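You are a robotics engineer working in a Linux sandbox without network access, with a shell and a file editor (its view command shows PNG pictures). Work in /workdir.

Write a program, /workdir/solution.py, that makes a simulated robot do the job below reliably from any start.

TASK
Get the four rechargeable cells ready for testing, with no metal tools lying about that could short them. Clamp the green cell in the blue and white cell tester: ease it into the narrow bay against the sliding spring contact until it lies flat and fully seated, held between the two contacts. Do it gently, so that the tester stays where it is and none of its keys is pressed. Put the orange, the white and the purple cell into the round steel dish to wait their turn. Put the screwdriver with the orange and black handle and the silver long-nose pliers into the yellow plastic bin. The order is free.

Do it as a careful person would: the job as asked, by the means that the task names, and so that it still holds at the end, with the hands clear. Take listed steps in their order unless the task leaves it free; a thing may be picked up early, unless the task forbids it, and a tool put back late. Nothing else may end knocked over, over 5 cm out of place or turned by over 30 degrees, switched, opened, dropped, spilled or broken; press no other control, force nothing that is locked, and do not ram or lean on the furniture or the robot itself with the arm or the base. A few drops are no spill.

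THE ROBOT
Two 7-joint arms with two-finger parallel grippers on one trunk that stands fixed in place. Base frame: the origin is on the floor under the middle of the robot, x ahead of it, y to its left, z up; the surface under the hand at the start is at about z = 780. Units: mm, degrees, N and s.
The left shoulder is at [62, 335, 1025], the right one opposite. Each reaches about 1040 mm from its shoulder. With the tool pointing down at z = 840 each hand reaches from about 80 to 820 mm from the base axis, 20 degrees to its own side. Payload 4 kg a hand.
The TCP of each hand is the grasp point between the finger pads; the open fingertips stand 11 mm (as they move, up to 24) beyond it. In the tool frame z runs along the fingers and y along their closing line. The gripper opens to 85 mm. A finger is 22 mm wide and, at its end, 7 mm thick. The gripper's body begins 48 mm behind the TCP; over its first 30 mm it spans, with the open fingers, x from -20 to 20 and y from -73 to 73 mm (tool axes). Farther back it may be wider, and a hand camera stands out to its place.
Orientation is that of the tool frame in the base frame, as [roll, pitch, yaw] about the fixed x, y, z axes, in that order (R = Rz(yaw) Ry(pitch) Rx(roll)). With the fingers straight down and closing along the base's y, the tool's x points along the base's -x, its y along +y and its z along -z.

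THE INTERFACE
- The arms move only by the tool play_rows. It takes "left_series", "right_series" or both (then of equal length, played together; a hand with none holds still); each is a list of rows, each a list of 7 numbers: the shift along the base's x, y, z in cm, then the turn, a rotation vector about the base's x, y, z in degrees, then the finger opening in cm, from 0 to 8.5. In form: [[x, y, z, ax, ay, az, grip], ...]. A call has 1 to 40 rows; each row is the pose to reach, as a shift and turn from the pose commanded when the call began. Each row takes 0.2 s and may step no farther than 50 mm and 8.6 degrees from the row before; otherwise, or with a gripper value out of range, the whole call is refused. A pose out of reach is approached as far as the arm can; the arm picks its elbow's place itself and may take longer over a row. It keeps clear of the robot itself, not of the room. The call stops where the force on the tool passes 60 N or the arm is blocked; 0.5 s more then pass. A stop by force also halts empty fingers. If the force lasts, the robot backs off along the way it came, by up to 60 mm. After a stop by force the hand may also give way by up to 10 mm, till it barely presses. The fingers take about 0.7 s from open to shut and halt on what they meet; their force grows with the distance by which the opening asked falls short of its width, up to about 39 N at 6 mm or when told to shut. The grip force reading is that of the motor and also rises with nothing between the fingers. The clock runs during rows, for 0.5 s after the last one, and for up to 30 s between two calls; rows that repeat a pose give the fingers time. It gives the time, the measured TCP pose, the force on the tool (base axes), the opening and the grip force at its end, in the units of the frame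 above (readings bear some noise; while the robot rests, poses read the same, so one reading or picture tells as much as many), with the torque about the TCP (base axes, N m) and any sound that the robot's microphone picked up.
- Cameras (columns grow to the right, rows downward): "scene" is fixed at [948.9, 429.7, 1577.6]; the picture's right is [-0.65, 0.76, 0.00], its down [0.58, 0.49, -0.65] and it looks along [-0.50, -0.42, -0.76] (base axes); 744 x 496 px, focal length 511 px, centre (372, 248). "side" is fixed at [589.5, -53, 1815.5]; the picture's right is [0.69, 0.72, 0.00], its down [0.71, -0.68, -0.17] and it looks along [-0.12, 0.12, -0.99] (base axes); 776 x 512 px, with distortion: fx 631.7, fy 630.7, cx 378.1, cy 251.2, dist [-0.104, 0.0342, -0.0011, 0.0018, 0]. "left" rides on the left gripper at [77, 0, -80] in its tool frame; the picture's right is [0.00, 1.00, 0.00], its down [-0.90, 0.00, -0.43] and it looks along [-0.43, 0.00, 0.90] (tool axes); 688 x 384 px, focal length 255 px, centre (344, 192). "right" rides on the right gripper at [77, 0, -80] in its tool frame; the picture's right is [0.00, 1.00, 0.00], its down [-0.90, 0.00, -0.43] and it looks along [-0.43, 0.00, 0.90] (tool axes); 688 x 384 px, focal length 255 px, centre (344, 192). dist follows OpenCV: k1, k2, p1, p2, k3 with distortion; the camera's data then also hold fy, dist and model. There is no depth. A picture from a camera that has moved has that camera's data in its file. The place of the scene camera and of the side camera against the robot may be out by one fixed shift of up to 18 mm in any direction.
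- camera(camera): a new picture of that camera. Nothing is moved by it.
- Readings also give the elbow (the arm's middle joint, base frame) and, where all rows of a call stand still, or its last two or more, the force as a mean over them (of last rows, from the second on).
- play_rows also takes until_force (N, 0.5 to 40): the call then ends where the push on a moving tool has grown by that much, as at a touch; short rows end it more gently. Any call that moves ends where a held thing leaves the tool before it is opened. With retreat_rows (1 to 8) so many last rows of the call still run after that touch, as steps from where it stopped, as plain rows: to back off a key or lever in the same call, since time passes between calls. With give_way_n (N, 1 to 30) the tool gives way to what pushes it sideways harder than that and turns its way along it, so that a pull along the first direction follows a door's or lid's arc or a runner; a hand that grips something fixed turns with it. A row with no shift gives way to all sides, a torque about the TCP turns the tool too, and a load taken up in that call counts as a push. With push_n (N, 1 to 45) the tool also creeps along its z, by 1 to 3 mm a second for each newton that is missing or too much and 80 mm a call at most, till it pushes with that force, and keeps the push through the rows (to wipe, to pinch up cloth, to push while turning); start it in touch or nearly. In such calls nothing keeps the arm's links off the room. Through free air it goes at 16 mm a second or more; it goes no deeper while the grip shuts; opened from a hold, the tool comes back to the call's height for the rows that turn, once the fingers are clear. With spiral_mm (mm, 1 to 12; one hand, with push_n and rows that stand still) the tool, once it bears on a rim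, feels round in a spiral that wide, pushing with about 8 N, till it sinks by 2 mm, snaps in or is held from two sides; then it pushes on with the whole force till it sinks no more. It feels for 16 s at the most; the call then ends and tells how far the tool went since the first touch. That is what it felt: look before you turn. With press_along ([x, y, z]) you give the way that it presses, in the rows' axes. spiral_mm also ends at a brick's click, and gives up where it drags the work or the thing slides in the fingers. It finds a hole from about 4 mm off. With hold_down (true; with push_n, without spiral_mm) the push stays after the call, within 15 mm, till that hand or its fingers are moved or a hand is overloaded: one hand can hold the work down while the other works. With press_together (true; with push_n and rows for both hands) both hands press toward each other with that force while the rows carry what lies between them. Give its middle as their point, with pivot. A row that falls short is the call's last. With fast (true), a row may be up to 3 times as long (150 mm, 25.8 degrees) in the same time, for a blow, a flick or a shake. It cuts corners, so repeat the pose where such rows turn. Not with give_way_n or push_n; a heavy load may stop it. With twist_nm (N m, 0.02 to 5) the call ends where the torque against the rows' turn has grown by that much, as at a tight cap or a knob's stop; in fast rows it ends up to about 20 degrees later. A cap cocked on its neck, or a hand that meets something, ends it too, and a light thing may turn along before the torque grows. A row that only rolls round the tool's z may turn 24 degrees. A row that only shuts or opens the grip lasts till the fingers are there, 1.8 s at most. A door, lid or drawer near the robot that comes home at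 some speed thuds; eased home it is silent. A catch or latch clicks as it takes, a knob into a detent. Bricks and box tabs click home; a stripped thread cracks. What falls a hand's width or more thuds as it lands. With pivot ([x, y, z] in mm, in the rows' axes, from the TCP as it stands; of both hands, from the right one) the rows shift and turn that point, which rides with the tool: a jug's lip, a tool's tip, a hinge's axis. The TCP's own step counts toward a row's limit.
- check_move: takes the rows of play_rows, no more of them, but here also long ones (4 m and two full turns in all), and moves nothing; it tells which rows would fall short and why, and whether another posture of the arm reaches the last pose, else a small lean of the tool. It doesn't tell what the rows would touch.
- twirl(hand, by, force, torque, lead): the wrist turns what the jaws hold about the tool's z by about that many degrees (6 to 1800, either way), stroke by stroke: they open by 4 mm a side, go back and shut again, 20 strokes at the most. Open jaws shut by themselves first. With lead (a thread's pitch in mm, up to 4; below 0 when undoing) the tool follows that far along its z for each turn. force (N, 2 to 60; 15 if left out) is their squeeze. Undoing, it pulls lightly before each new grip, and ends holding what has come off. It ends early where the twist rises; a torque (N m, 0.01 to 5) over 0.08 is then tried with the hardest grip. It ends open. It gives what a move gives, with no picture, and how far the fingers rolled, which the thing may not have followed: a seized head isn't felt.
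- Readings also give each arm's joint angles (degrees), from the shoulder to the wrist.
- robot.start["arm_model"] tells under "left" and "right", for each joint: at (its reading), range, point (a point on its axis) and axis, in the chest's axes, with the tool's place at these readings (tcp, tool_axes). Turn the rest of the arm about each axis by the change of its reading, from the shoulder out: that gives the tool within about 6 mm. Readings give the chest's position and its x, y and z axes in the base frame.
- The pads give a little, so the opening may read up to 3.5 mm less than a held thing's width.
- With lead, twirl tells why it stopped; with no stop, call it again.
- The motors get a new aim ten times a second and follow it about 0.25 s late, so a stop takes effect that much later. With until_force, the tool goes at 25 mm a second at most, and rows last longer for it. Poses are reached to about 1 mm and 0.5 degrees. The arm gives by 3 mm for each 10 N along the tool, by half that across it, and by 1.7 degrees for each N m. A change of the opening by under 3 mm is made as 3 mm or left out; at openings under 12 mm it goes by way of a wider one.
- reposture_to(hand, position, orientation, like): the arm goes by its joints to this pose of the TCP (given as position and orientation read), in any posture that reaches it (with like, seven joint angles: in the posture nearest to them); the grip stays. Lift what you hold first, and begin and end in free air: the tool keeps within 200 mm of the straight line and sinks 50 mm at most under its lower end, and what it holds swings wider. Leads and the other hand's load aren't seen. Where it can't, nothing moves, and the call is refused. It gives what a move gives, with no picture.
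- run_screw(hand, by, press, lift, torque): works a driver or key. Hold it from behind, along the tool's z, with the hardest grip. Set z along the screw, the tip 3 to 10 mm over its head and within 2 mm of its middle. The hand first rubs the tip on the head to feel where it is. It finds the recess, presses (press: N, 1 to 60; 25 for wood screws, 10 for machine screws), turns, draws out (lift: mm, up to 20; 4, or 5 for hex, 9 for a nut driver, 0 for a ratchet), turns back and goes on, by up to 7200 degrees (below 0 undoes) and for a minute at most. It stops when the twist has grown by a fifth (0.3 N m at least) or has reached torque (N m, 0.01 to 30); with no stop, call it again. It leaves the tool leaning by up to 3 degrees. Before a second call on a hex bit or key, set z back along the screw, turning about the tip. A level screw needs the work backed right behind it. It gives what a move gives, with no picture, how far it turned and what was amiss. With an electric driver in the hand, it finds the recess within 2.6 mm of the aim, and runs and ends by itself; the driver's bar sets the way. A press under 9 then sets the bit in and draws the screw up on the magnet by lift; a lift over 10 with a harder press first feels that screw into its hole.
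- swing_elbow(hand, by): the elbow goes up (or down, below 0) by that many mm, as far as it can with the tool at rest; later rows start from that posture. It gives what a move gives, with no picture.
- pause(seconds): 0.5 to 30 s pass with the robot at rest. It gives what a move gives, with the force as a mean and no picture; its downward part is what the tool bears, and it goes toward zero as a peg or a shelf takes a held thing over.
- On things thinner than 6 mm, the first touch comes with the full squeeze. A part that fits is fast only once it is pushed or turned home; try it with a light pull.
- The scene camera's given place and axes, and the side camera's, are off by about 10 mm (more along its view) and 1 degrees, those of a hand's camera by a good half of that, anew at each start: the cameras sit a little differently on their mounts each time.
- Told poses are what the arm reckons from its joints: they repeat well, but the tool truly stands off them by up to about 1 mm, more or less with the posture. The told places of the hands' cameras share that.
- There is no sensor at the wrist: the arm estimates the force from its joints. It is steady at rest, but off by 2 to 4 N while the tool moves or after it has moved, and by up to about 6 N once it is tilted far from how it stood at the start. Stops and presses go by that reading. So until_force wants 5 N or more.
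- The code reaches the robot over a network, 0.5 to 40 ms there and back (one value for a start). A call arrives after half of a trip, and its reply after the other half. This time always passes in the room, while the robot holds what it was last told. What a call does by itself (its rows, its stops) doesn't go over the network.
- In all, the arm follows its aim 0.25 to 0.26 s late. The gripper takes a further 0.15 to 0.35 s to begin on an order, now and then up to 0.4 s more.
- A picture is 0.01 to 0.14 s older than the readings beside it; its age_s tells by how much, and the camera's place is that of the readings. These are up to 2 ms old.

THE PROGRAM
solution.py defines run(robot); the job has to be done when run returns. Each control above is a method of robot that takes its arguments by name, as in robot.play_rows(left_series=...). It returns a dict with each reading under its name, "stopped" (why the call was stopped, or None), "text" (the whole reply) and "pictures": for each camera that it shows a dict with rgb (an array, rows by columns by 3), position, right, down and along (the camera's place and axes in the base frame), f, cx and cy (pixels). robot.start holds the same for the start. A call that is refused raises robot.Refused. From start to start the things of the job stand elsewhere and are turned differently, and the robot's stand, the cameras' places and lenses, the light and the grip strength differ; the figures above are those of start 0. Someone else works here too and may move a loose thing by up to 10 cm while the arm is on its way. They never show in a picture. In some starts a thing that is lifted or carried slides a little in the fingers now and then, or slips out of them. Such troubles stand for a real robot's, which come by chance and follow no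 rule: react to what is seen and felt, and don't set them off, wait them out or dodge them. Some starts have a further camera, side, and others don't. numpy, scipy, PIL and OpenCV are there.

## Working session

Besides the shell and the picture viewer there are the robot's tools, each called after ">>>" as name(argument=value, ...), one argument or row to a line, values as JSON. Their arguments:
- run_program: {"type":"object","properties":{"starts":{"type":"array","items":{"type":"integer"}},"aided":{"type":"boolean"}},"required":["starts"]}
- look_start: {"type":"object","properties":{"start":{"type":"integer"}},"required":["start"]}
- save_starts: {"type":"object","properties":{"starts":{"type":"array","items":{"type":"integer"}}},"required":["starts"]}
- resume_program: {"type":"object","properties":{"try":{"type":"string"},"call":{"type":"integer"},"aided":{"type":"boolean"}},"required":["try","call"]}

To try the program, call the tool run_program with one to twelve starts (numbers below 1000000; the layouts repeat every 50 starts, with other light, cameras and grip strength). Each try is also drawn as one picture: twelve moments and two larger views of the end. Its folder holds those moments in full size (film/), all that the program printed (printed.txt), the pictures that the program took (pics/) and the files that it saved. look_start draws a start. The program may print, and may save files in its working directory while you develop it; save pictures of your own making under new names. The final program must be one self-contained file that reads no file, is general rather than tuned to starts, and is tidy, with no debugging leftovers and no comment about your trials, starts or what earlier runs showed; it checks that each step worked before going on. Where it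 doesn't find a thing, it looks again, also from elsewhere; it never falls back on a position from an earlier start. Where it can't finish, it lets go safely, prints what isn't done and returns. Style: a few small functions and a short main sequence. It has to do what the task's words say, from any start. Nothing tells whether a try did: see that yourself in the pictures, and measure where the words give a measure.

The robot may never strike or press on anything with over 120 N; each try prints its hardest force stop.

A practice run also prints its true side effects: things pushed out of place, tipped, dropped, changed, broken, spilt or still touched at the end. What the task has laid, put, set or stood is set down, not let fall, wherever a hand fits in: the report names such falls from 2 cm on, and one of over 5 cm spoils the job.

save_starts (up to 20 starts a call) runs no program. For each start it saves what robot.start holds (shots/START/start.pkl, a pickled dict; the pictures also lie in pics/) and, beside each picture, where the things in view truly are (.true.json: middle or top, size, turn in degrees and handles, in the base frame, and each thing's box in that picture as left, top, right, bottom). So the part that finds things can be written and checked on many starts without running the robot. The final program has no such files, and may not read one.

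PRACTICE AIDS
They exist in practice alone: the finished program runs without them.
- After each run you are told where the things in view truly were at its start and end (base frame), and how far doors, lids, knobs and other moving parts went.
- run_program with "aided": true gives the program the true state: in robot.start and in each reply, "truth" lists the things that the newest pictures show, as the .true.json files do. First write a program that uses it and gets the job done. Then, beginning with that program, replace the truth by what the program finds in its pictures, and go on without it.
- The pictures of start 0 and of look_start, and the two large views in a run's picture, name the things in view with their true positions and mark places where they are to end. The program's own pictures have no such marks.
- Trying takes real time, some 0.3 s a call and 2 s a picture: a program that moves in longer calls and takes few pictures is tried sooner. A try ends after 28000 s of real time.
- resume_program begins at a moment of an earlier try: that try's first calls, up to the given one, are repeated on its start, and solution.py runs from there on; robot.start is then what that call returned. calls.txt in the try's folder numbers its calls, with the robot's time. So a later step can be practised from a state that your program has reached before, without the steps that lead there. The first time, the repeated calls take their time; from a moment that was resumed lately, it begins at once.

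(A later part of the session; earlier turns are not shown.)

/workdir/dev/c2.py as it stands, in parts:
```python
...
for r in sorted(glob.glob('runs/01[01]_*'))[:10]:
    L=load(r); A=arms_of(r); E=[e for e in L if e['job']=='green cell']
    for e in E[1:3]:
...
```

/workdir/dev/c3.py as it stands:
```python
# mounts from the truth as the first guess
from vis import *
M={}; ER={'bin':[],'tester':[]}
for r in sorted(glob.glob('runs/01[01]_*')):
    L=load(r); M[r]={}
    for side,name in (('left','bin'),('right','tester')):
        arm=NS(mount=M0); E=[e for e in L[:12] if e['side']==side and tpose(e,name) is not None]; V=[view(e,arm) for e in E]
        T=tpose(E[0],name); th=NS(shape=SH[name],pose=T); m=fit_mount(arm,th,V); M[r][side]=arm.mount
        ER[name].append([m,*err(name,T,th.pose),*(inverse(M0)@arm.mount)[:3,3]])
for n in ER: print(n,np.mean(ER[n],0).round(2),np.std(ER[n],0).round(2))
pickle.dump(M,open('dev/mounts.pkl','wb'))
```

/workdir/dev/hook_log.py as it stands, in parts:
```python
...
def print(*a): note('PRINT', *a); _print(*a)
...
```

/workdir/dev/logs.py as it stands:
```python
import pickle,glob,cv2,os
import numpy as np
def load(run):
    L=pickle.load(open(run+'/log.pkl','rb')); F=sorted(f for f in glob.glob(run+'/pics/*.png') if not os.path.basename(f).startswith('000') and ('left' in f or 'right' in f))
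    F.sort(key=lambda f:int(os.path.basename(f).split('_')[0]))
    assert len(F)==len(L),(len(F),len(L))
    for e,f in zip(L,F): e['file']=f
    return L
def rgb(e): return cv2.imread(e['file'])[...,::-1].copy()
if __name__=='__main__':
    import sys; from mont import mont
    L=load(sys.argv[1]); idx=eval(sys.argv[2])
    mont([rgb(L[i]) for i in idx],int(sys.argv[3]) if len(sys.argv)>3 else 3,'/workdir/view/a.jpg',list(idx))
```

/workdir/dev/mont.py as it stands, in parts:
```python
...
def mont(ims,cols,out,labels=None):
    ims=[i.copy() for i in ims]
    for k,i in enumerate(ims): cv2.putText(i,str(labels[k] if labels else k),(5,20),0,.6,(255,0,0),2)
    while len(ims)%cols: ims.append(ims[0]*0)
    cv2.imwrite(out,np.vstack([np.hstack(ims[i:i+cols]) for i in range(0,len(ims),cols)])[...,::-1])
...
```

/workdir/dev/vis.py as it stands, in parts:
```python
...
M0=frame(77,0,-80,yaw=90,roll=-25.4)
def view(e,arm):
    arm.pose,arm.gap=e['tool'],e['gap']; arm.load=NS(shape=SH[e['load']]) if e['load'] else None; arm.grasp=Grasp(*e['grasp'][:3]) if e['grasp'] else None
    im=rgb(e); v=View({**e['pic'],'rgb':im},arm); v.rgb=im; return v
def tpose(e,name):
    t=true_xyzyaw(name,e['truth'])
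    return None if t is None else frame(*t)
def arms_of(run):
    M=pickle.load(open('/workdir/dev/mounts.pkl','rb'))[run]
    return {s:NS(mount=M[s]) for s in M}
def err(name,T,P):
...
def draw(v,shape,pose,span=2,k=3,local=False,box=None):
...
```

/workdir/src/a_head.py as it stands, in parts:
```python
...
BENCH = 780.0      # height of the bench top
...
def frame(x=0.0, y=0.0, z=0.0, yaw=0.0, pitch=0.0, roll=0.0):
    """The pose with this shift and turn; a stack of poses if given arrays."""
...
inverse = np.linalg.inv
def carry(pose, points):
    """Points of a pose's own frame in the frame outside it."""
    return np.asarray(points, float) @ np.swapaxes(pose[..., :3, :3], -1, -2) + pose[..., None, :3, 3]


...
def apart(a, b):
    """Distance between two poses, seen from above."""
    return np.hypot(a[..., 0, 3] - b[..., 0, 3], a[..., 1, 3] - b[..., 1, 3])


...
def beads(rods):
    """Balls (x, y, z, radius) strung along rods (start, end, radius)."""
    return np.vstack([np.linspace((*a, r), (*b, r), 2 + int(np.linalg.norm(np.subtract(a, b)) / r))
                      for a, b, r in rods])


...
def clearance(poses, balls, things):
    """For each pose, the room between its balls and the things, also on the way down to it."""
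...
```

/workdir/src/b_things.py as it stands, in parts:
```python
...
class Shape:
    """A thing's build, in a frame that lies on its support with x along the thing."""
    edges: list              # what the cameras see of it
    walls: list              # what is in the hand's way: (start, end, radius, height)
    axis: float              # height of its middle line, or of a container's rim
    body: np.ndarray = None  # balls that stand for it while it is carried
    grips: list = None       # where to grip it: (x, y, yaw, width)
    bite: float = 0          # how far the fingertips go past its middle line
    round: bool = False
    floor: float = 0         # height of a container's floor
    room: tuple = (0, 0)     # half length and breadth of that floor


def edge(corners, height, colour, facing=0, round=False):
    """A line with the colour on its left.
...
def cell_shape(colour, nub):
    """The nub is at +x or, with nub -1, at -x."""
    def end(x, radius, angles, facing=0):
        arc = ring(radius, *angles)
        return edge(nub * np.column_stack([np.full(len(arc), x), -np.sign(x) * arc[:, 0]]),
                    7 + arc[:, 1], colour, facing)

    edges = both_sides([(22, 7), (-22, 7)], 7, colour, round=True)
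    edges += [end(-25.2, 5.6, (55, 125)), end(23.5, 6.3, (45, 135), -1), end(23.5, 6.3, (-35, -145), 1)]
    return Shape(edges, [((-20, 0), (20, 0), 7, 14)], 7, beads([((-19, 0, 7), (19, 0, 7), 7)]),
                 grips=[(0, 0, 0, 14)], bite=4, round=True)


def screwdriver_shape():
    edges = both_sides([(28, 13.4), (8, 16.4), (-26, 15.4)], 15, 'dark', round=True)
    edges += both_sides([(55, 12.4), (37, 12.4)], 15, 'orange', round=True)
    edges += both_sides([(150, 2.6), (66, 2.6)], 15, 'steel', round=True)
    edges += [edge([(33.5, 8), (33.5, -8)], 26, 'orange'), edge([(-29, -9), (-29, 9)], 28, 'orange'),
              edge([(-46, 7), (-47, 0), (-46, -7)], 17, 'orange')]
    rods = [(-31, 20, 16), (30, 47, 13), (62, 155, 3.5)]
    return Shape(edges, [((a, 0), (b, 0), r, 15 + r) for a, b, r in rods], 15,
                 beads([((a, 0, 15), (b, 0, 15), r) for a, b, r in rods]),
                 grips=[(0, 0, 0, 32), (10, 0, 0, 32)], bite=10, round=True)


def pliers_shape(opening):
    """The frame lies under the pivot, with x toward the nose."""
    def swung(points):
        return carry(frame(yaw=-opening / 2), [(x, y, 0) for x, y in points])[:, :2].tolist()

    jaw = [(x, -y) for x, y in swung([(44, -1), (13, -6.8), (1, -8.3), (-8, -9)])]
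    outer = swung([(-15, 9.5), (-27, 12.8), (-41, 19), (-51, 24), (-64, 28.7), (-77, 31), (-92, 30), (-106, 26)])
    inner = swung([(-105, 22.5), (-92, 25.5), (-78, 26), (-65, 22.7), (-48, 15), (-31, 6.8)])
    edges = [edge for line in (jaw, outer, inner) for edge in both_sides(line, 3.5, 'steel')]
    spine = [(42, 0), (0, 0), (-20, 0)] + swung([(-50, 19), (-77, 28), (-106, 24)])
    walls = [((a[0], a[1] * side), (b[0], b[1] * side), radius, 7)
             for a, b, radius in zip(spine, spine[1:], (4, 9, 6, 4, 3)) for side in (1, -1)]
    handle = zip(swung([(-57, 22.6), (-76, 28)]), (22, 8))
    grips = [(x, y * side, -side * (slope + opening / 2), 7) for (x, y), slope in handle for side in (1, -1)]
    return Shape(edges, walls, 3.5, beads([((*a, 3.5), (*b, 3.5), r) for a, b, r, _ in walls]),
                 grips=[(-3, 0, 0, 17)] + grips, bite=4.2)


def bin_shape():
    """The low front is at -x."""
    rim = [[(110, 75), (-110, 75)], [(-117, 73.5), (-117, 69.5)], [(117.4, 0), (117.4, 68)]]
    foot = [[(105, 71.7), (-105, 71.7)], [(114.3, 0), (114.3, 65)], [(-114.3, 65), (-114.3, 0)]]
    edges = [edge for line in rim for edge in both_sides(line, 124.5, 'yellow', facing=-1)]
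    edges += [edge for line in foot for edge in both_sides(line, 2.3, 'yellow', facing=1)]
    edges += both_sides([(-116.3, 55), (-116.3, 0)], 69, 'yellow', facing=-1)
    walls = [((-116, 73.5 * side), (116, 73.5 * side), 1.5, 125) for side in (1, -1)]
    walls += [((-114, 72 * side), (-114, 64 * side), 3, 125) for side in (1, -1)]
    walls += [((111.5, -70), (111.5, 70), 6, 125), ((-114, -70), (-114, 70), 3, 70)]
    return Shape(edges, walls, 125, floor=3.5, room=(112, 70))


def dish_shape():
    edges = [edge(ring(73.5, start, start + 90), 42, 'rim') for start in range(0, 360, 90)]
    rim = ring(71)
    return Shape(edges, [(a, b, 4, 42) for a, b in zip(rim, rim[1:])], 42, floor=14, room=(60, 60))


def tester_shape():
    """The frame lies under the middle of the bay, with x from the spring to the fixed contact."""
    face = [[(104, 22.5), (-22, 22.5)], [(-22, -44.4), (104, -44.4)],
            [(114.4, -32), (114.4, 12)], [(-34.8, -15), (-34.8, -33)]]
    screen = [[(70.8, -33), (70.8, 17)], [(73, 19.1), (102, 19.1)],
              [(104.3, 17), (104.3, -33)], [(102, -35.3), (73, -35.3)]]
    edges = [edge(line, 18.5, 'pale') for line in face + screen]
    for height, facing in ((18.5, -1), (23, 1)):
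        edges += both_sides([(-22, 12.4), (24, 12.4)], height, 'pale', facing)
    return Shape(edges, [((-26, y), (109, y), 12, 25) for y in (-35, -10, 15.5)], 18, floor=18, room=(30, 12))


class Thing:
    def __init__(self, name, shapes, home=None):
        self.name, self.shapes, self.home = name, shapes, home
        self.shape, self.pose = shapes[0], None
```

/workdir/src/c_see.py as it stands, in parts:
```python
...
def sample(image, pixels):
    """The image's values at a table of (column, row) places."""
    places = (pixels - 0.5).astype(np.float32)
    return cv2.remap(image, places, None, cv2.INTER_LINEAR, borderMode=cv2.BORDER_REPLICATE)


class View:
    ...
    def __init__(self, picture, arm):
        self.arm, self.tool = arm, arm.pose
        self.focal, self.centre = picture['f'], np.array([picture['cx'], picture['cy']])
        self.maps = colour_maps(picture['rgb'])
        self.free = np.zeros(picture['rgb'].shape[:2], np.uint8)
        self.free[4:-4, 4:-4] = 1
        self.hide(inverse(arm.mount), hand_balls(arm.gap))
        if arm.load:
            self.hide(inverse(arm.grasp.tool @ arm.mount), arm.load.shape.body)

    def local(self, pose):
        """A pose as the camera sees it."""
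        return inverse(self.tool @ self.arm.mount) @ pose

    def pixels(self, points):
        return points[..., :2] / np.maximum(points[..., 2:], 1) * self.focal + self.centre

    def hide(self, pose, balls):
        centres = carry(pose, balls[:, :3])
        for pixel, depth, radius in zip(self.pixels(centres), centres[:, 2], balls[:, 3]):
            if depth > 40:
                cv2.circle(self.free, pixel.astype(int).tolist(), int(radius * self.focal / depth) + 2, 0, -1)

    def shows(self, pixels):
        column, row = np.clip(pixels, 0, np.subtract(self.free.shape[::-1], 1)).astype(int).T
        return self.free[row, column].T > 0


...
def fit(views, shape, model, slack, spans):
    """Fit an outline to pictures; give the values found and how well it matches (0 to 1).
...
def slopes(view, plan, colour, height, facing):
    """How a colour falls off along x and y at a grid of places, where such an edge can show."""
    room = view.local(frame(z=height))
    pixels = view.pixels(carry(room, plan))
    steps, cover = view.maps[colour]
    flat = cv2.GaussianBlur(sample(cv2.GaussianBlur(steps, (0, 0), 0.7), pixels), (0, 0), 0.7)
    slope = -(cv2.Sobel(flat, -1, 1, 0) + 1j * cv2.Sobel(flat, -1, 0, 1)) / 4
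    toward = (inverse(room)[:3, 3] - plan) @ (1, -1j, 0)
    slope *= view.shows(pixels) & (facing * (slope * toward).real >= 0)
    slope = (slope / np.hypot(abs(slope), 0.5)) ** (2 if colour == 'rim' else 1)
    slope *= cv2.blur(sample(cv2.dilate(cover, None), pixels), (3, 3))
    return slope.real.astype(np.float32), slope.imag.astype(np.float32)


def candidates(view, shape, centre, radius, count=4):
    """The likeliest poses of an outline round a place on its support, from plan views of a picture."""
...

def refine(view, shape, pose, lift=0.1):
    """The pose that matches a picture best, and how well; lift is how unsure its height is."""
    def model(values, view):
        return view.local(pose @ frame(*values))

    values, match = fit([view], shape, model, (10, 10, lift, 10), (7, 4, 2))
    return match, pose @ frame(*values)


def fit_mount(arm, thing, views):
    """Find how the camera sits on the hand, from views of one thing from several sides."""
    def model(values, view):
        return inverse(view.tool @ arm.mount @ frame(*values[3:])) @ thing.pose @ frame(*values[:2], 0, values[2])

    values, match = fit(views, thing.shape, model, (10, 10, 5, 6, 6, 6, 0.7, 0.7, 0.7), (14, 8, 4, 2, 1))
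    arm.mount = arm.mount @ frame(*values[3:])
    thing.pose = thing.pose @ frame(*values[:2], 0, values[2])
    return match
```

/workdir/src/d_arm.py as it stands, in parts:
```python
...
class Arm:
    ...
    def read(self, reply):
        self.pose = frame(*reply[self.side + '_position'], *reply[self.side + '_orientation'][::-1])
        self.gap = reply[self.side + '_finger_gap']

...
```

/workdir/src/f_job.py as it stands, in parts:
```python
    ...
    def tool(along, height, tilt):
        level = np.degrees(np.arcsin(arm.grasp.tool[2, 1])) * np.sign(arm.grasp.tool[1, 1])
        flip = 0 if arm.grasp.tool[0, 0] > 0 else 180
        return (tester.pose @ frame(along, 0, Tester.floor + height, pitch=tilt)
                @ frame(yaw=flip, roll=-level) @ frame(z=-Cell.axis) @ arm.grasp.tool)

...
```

View /workdir/view/a.jpg

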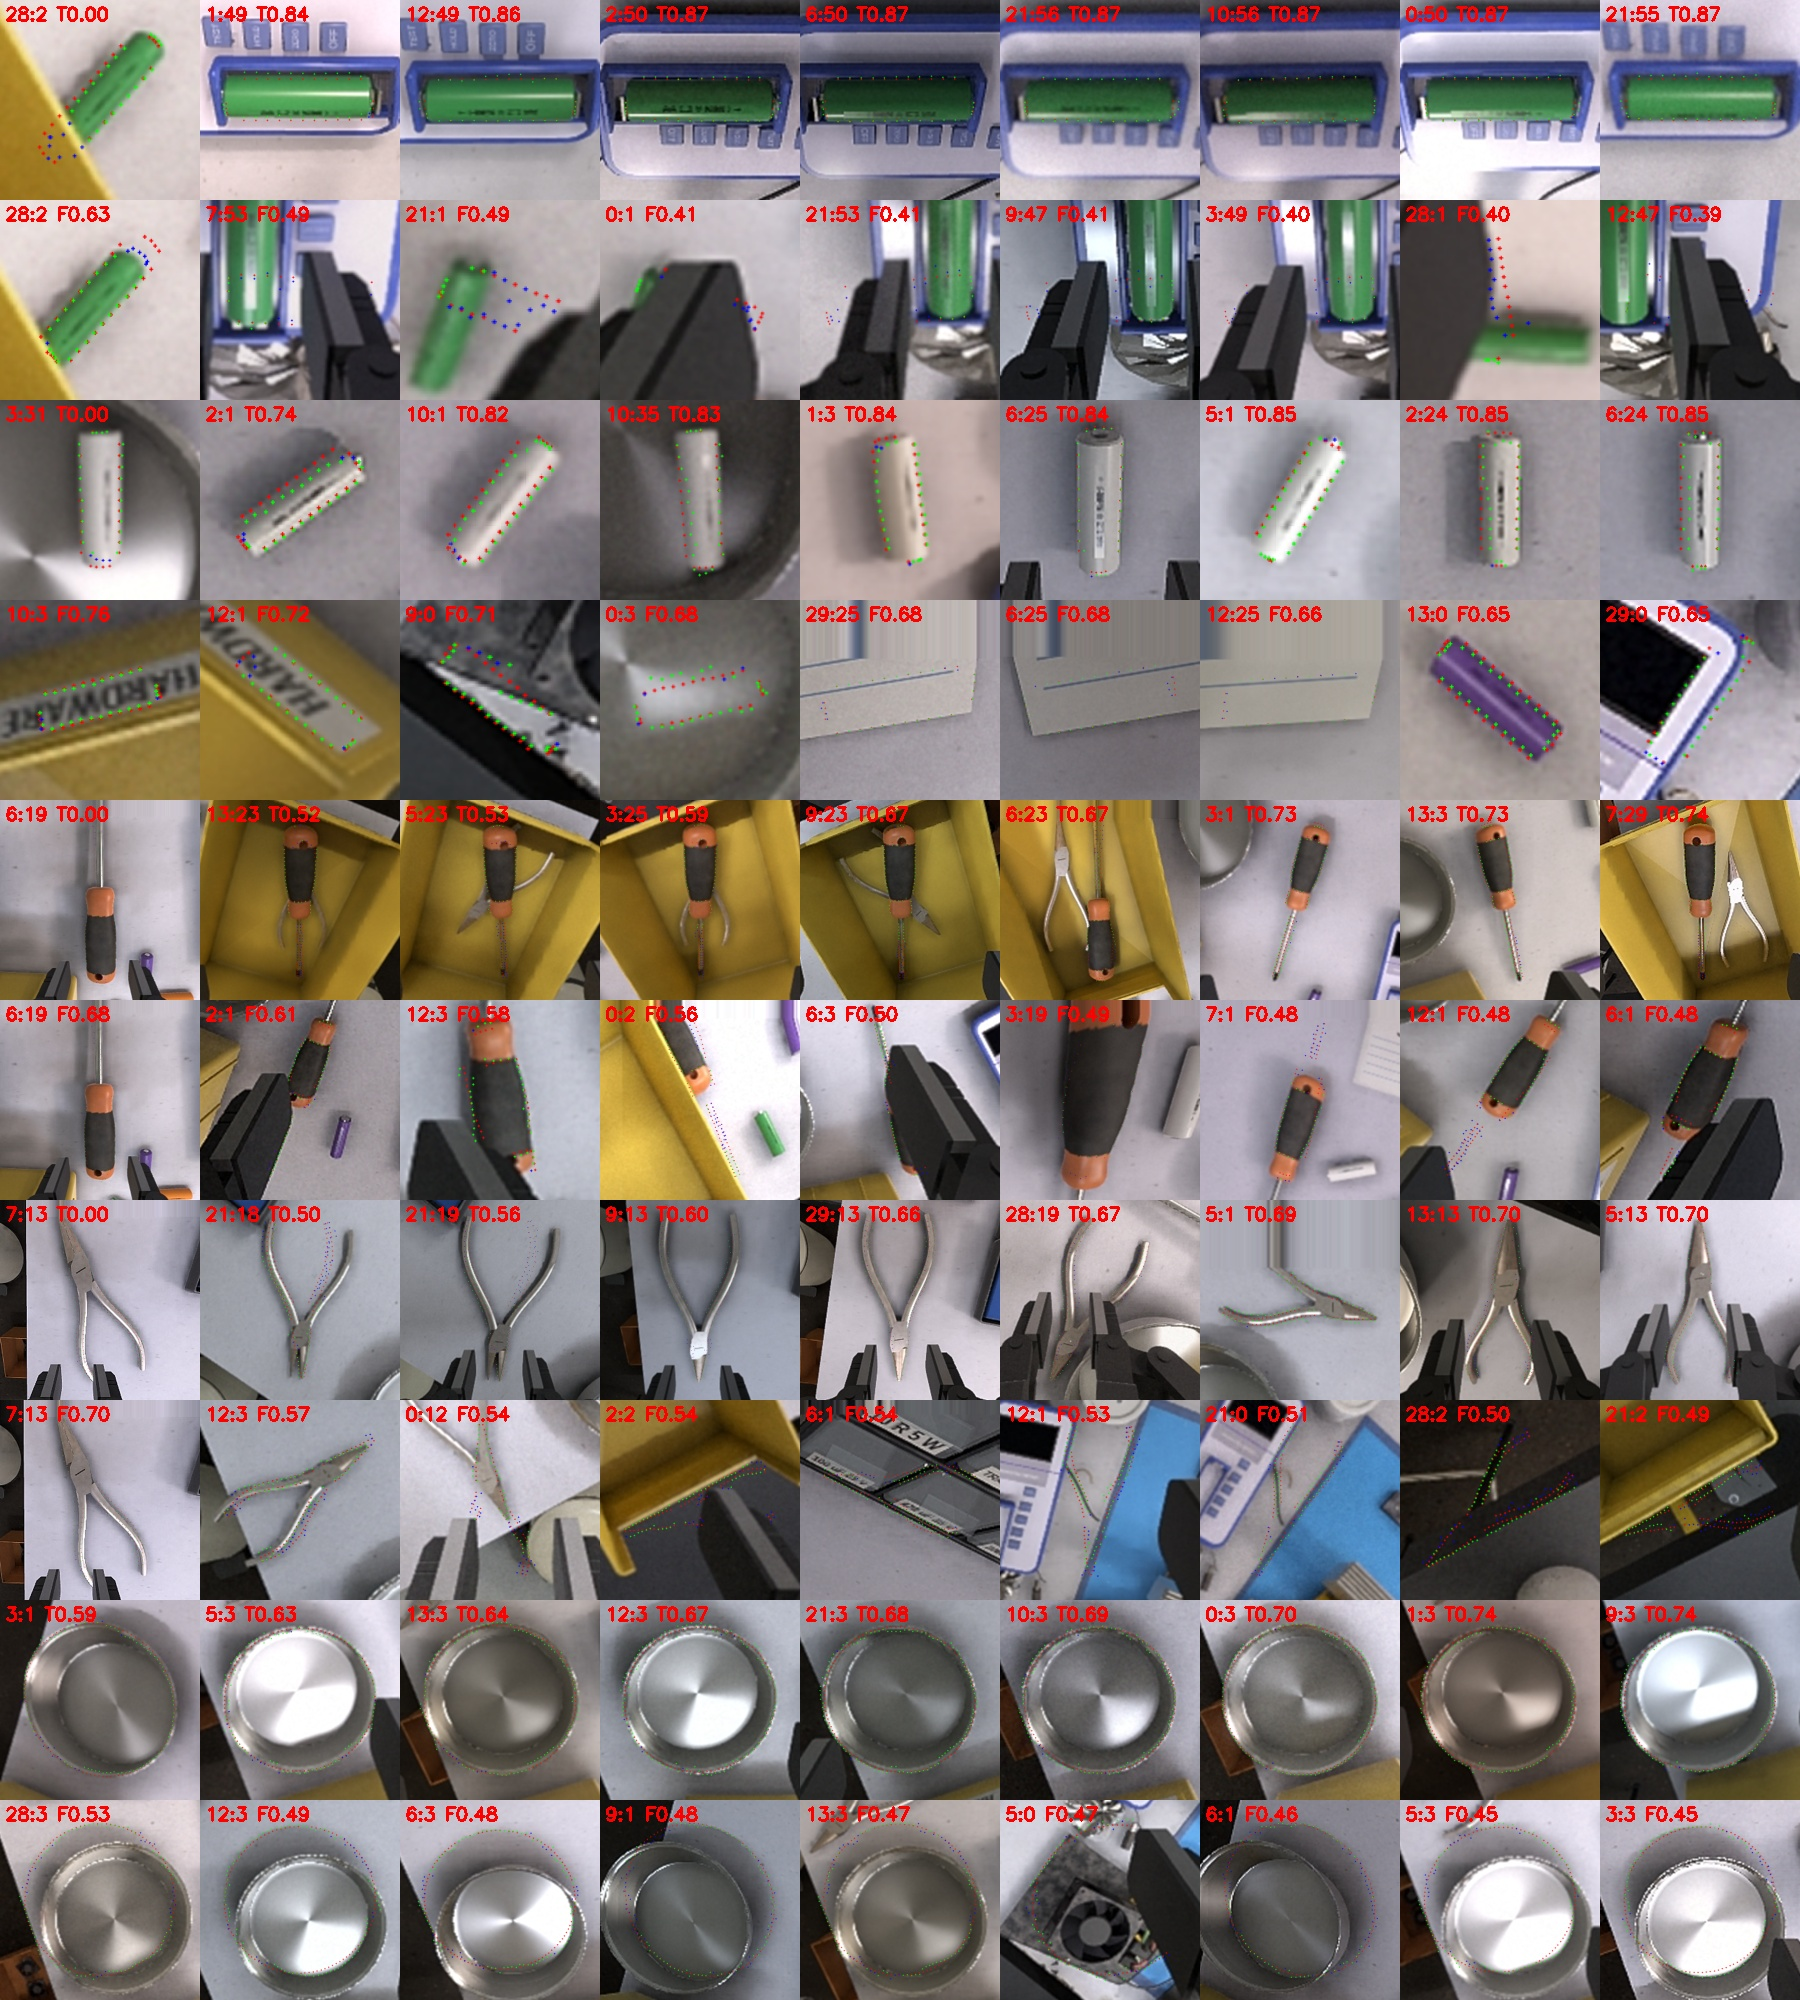

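```bash
cd /workdir && python3 - <<'E'
s=open('/workdir/src/b_things.py').read()
s=s.replace("end(23.5, 6.3, (-35, -145), 1)","end(22.6, 6.3, (-35, -145), 1)")
s=s.replace("edge([(-46, 7), (-47, 0), (-46, -7)], 17, 'orange')","edge([(-45, 7), (-46, 0), (-45, -7)], 21, 'orange')")
s=s.replace("""    axis: float              # height of its middle line, or of a container's rim
""","""    axis: float              # height of its middle line, or of a container's rim
    least: float             # the least match that counts as finding it
""")
s=s.replace("7, 14)], 7, beads","7, 14)], 7, 0.72, beads").replace("for a, b, r in rods], 15,\n","for a, b, r in rods], 15, 0.64,\n")
s=s.replace("Shape(edges, walls, 3.5, beads","Shape(edges, walls, 3.5, 0.6, beads").replace("Shape(edges, walls, 125, floor","Shape(edges, walls, 125, 0.75, floor")
s=s.replace("rim[1:])], 42, floor","rim[1:])], 42, 0.54, floor").replace("15.5)], 18, floor","15.5)], 18, 0.72, floor")
s=s.replace("""        self.shape, self.pose = shapes[0], None
""","""        self.shape, self.pose = shapes[0], None
        self.misses = []    # places where it seemed to be, but was not

    def encloses(self, pose):
        return (abs((inverse(self.pose) @ pose)[:2, 3]) < self.shape.room).all()
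""")
open('/workdir/src/b_things.py','w').write(s)

s=open('/workdir/src/c_see.py').read()
s=s.replace("""    flat = cv2.GaussianBlur(sample(cv2.GaussianBlur(steps""","""    steps = np.minimum(steps, 2) if colour == 'yellow' else steps
    flat = cv2.GaussianBlur(sample(cv2.GaussianBlur(steps""")
s=s.replace("""        if arm.load:
            self.hide(inverse(arm.grasp.tool @ arm.mount), arm.load.shape.body)
""","")
s=s.replace("""    def pixels(self, points):""","""    def eye(self):
        return (self.tool @ self.arm.mount)[:3, 3]

    def pixels(self, points):""")
s=s.replace("toward = (inverse(room)[:3, 3] - plan)","toward = (view.eye() - plan)").replace("""    room = view.local(frame(z=height))
    pixels = view.pixels(carry(room, plan))
""","""    pixels = view.pixels(carry(view.local(frame(z=height)), plan))
""")
old=s[s.index("def refine("):s.index("def fit_mount(")]
new='''Sighting = namedtuple('Sighting', 'match pose shape')


def refine(view, shape, pose):
    """The sighting near a pose; an uncalibrated camera may misjudge its height."""
    slack = (10, 10, 0.1 if view.arm.calibrated else 8, 10)
    values, match = fit([view], shape, lambda values, view: view.local(pose @ frame(*values)), slack, (7, 4, 2))
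    return Sighting(match, pose @ frame(values[0], values[1], 0, values[3]), shape)


def search(view, thing, things):
    """Sightings of a thing on the bench or in a container, but not behind or within another thing."""
    eye = view.eye()
    centre, radius = (eye, 300) if thing.pose is None else (thing.pose[:3, 3], 140)
    others = [other for other in things if other is not thing and other.pose is not None]
    for shape in thing.shapes:
        for pose in candidates(view, shape, np.array([*centre[:2], BENCH]), radius):
            ray = eye - carry(pose, [(0, 0, shape.axis)])[0]
            raised = [(frame(*ray * other.shape.floor / ray[2]) @ pose, other) for other in others]
            pose, container = next(((place, other) for place, other in raised if other.encloses(place)), (pose, None))
            sighting = refine(view, shape, pose)
            start = carry(sighting.pose, [(0, 0, shape.axis)])[0]
            sight = beads([(start, (start + eye) / 2, 2)])
            hidden = clearance(frame()[None], sight, [other for other in others if other is not container]) < -4
            if not hidden and all(apart(sighting.pose, miss) > 15 for miss in thing.misses):
                yield sighting


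def spot(thing, views, things):
    """Find a thing in these pictures and note its pose; tell whether it shows."""
    least, sightings = thing.shape.least, []
    if thing.pose is not None:
        sightings = [refine(view, shape, thing.pose) for view in views for shape in thing.shapes]
        sightings = [each for each in sightings
                     if each.match > least * (0.7 if apart(each.pose, thing.pose) < 5 else 1)]
    if all(each.match < least + 0.12 for each in sightings):
        sightings += [each for view in views for each in search(view, thing, things) if each.match > least]
    if sightings:
        _, thing.pose, thing.shape = max(sightings, key=lambda each: each.match)
    return bool(sightings)


def gauge(view, load, tool):
    """A load's pose as seen in the tool frame; between the pads it may slide and tilt."""
    def slid(values):
        return frame(values[0], 0, values[1], pitch=values[2]) @ inverse(tool)

    sightings = []
    for shape in load.shapes:
        values, match = fit([view], shape, lambda values, view: inverse(view.arm.mount) @ slid(values),
                            (3, 1, 2), (7, 4, 2, 1))
        sightings.append(Sighting(match, slid(values), shape))
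    return max(sightings, key=lambda each: each.match)


'''
s=s.replace(old,new)
open('/workdir/src/c_see.py','w').write(s)

s=open('/workdir/dev/vis.py').read()
s=s.replace("v.rgb=im; return v","v.rgb=im\n    if arm.load and hide: v.hide(inverse(arm.grasp.tool@arm.mount),arm.load.shape.body)\n    return v").replace("def view(e,arm):","def view(e,arm,hide=True):")
s=s.replace("NS(mount=M[s])","NS(mount=M[s],calibrated=True)")
s+='''
def make():
    tester,dish,tub=Thing('tester',[tester_shape()]),Thing('dish',[dish_shape()]),Thing('bin',[bin_shape()])
    job=[Thing('pliers',[pliers_shape(o) for o in (0,7,14,21,28)],tub),Thing('screwdriver',[screwdriver_shape()],tub)]+[Thing(c+' cell',[cell_shape(c,1),cell_shape(c,-1)],tester if c=='green' else dish) for c in ('white','purple','orange','green')]
    return {t.name:t for t in job+[dish,tester,tub]}
'''
open('/workdir/dev/vis.py','w').write(s)
E
sed -i 's/NS(mount=M0)/NS(mount=M0,calibrated=False)/' dev/c3.py; python3 dev/c3.py
cat > dev/c8.py <<'E'
# in-hand gauge against the truth
from vis import *
D={}
for r in sorted(glob.glob('runs/01[01]_*')):
    L=load(r); A=arms_of(r); TH=make()
    for i,e in enumerate(L):
        n=e['load']
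        if not n: continue
        v=view(e,A[e['side']],False); tool=e['grasp'][1]; g=gauge(v,TH[n],tool); d=tool@g.pose; c=carry(d,[(0,0,g.shape.axis)])[0]-[0,0,g.shape.axis]
        T=tpose(e,n); t=np.full(3,np.nan); pol=np.nan
        if T is not None and 'cell' in n:
            q=tool@inverse(e['tool']); t=carry(q,carry(T,[(0,0,7)]))[0]-[0,0,7]; pol=(np.sign((q@T)[0,0])==(1,-1)[TH[n].shapes.index(g.shape) if 0 else [s is g.shape for s in TH[n].shapes].index(True)])
        D.setdefault(n,[]).append([g.match,c[0],c[2],-np.degrees(np.arcsin(d[2,0])),c[0]-t[0],c[2]-t[2],pol])
        if n=='green cell' and 'seat' in e['tag'] and 'seat' in L[i-1]['tag']: print(r[5:],np.round(D[n][-1],2))
np.set_printoptions(suppress=True,linewidth=150)
for n,d in D.items(): d=np.array(d,float); print(n,len(d),'min match',d[:,0].min().round(2),'mean',np.nanmean(d,0).round(2),'sd',np.nanstd(d,0).round(2))
E
python3 dev/c8.py 2>&1 | grep -v -i warn
```

```text
bin [ 0.9  -0.12 -0.18 -0.12  0.05  0.28 -3.25] [0.02 0.44 0.38 0.33 4.15 3.09 5.61]
tester [ 0.96 -0.01 -0.05  0.33 -0.31  1.19 -0.55] [0.01 0.44 0.25 0.05 3.61 3.82 7.47]
  for n,d in D.items(): d=np.array(d,float); print(n,len(d),'min match',d[:,0].min().round(2),'mean',np.nanmean(d,0).round(2),'sd',np.nanstd(d,0).round(2))
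  var = nanvar(a, axis=axis, dtype=dtype, out=out, ddof=ddof,
010_start0 [ 0.8  -0.03  0.5   4.44 -0.33  0.05  0.  ]
010_start28 [ 0.93  0.41 -0.35 -1.22  0.65 -0.77  1.  ]
011_start1 [ 0.88 -1.88 -0.29 -0.34 -0.56 -0.69  1.  ]
011_start10 [ 0.91 -0.04  0.29 -0.46 -0.    0.02  1.  ]
011_start12 [ 0.87 -0.44  0.96  3.37  0.46  1.29  0.  ]
011_start13 [ 0.84 -0.1   0.59  3.78 -0.29 -0.52  0.  ]
011_start2 [0.8  0.03 0.47 4.03 0.21 0.38 0.  ]
011_start21 [ 0.88  0.45  0.43  4.   -0.68 -0.33  0.  ]
011_start29 [0.79 1.81 0.93 3.25 1.35 1.36 0.  ]
011_start3 [ 0.92 -0.22  0.43 -0.13  0.41 -0.19  1.  ]
011_start5 [ 0.93  0.05  0.01 -0.97  0.09 -0.27  1.  ]
011_start6 [ 0.91  1.34 -0.19 -0.69  1.07 -0.25  1.  ]
011_start7 [ 0.92 -0.16  0.31 -0.24  0.06  0.08  1.  ]
011_start9 [ 0.92  0.2  -0.44 -0.72  0.06 -0.07  1.  ]
pliers 42 min match 0.28 mean [ 0.58 -0.82  0.63 -2.32   nan   nan   nan] sd [0.13 1.76 3.43 5.15  nan  nan  nan]
screwdriver 42 min match 0.52 mean [ 0.7  -1.29  1.62  2.81   nan   nan   nan] sd [0.09 1.4  0.97 2.89  nan  nan  nan]
white cell 42 min match 0.39 mean [ 0.68 -0.64  0.4   0.27 -0.73  0.26  0.57] sd [0.15 2.13 0.69 2.43 2.08 0.78 0.49]
purple cell 42 min match 0.67 mean [0.78 0.17 0.47 1.92 0.02 0.16 0.6 ] sd [0.06 1.07 0.45 2.13 0.98 0.55 0.49]
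orange cell 42 min match 0.76 mean [ 0.88  0.01  0.61 -0.06 -0.04  0.22  0.81] sd [0.03 1.39 0.63 2.22 1.46 0.67 0.39]
green cell 42 min match 0.75 mean [0.87 0.06 0.32 1.04 0.1  0.14 0.57] sd [0.05 0.8  0.46 2.14 0.65 0.54 0.49]
```

```bash
cd /workdir && sed -i 's/end(22.6, 6.3, (-35, -145), 1)\]/end(23.7, 2.7, (55, 125), 1)]/' src/b_things.py && cat > dev/c2.py <<'E'
from vis import *
ims=[];lab=[]
for r in sorted(glob.glob('runs/01[01]_*'))[:10]:
    L=load(r); A=arms_of(r); E=[e for e in L if e['job']=='green cell']; TH=make()
    for e in E[4:5]:
        v=view(e,A[e['side']],False); g=gauge(v,TH['green cell'],e['grasp'][1])
        ims.append(draw(v,g.shape,inverse(v.arm.mount)@g.pose,2,k=5,local=True,box=400)); lab.append(r.split('start')[1]+f' {g.match:.2f}')
mont(ims,5,'view/a.jpg',lab)
E
python3 dev/c2.py & python3 dev/c8.py 2>/dev/null; wait; python3 dev/c4.py "green cell,white cell"
```

```text
010_start0 [ 0.96  0.4   0.21  3.23  0.09 -0.23  1.  ]
010_start28 [ 0.95  0.06 -0.5   0.26  0.3  -0.93  0.  ]
011_start1 [ 0.95 -1.83 -0.57  0.96 -0.51 -0.96  0.  ]
011_start10 [ 0.93 -0.05 -0.12  0.72 -0.01 -0.39  0.  ]
011_start12 [0.91 0.34 0.83 2.69 1.24 1.16 1.  ]
011_start13 [ 0.95  0.24  0.37  2.51  0.05 -0.75  1.  ]
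011_start2 [0.92 0.4  0.14 2.97 0.59 0.05 1.  ]
011_start21 [ 0.96  1.01  0.26  2.79 -0.12 -0.51  1.  ]
011_start29 [0.92 2.15 0.78 1.88 1.68 1.21 1.  ]
011_start3 [ 0.95 -0.34  0.25  1.3   0.29 -0.38  0.  ]
011_start5 [ 0.96 -0.27 -0.26  0.35 -0.23 -0.54  0.  ]
011_start6 [ 0.92  0.69 -0.27  0.38  0.42 -0.34  0.  ]
011_start7 [ 0.94 -0.59 -0.03  0.96 -0.36 -0.26  0.  ]
011_start9 [ 0.96 -0.2  -0.63  0.6  -0.33 -0.26  0.  ]
pliers 42 min match 0.28 mean [ 0.58 -0.82  0.63 -2.32   nan   nan   nan] sd [0.13 1.76 3.43 5.15  nan  nan  nan]
screwdriver 42 min match 0.52 mean [ 0.7  -1.29  1.62  2.81   nan   nan   nan] sd [0.09 1.4  0.97 2.89  nan  nan  nan]
white cell 42 min match 0.35 mean [ 0.71 -0.27  0.58  0.74 -0.36  0.44  0.52] sd [0.15 2.45 0.8  3.59 2.39 0.9  0.5 ]
purple cell 42 min match 0.71 mean [ 0.85  0.01  0.19  1.72 -0.14 -0.12  0.71] sd [0.05 0.78 0.38 0.97 0.65 0.56 0.45]
orange cell 42 min match 0.85 mean [ 0.91  0.08  0.17  0.94  0.03 -0.22  0.36] sd [0.03 0.49 0.51 0.81 0.49 0.56 0.48]
green cell 42 min match 0.84 mean [ 0.93  0.09  0.11  1.21  0.12 -0.06  0.48] sd [0.03 0.86 0.46 1.11 0.67 0.55 0.5 ]
green  0 [0. 7. 7.] 0  |  18 -0.13 ±0.42 w1.00 |  86 -0.37 ±0.58 w0.98 | 267 -0.48 ±0.78 w0.97
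green  1 [ 0. -7.  7.] 0  |  18 -0.08 ±0.35 w1.00 |  90 -0.02 ±0.55 w0.99 | 268 -0.07 ±0.80 w0.97
green  2 [-25.   0.  12.] 0  |  17 -0.02 ±0.72 w0.96 |  74 -0.17 ±0.80 w0.95 | 257 -0.23 ±0.99 w0.94
green  3 [24. -0. 13.] -1  |   9 -0.19 ±0.97 w0.91 |  40  0.04 ±0.81 w0.92 | 131 -0.38 ±1.20 w0.86
green  4 [24.  0. 10.] 1  |   9  0.18 ±0.49 w0.97 |  44 -0.10 ±0.97 w0.96 | 119 -0.33 ±0.90 w0.97
white  0 [0. 7. 7.] 0  |  19  0.17 ±0.33 w0.99 |  38 -0.13 ±0.79 w0.97 | 116 -0.15 ±1.47 w0.96
white  1 [ 0. -7.  7.] 0  |  19  0.26 ±0.33 w0.99 |  38  0.23 ±0.71 w0.97 | 117  0.19 ±1.36 w0.95
white  2 [-25.   0.  12.] 0  |  19  0.17 ±0.86 w0.88 |  41 -0.12 ±0.93 w0.91 |  88 -0.17 ±1.05 w0.88
white  3 [24. -0. 13.] -1  |   9  0.38 ±0.19 w0.76 |  20  0.26 ±0.56 w0.85 |  37  0.38 ±0.94 w0.78
white  4 [24.  0. 10.] 1  |   9 -0.70 ±0.84 w0.96 |  15 -0.15 ±0.98 w0.85 |  50 -1.10 ±1.10 w0.92
```

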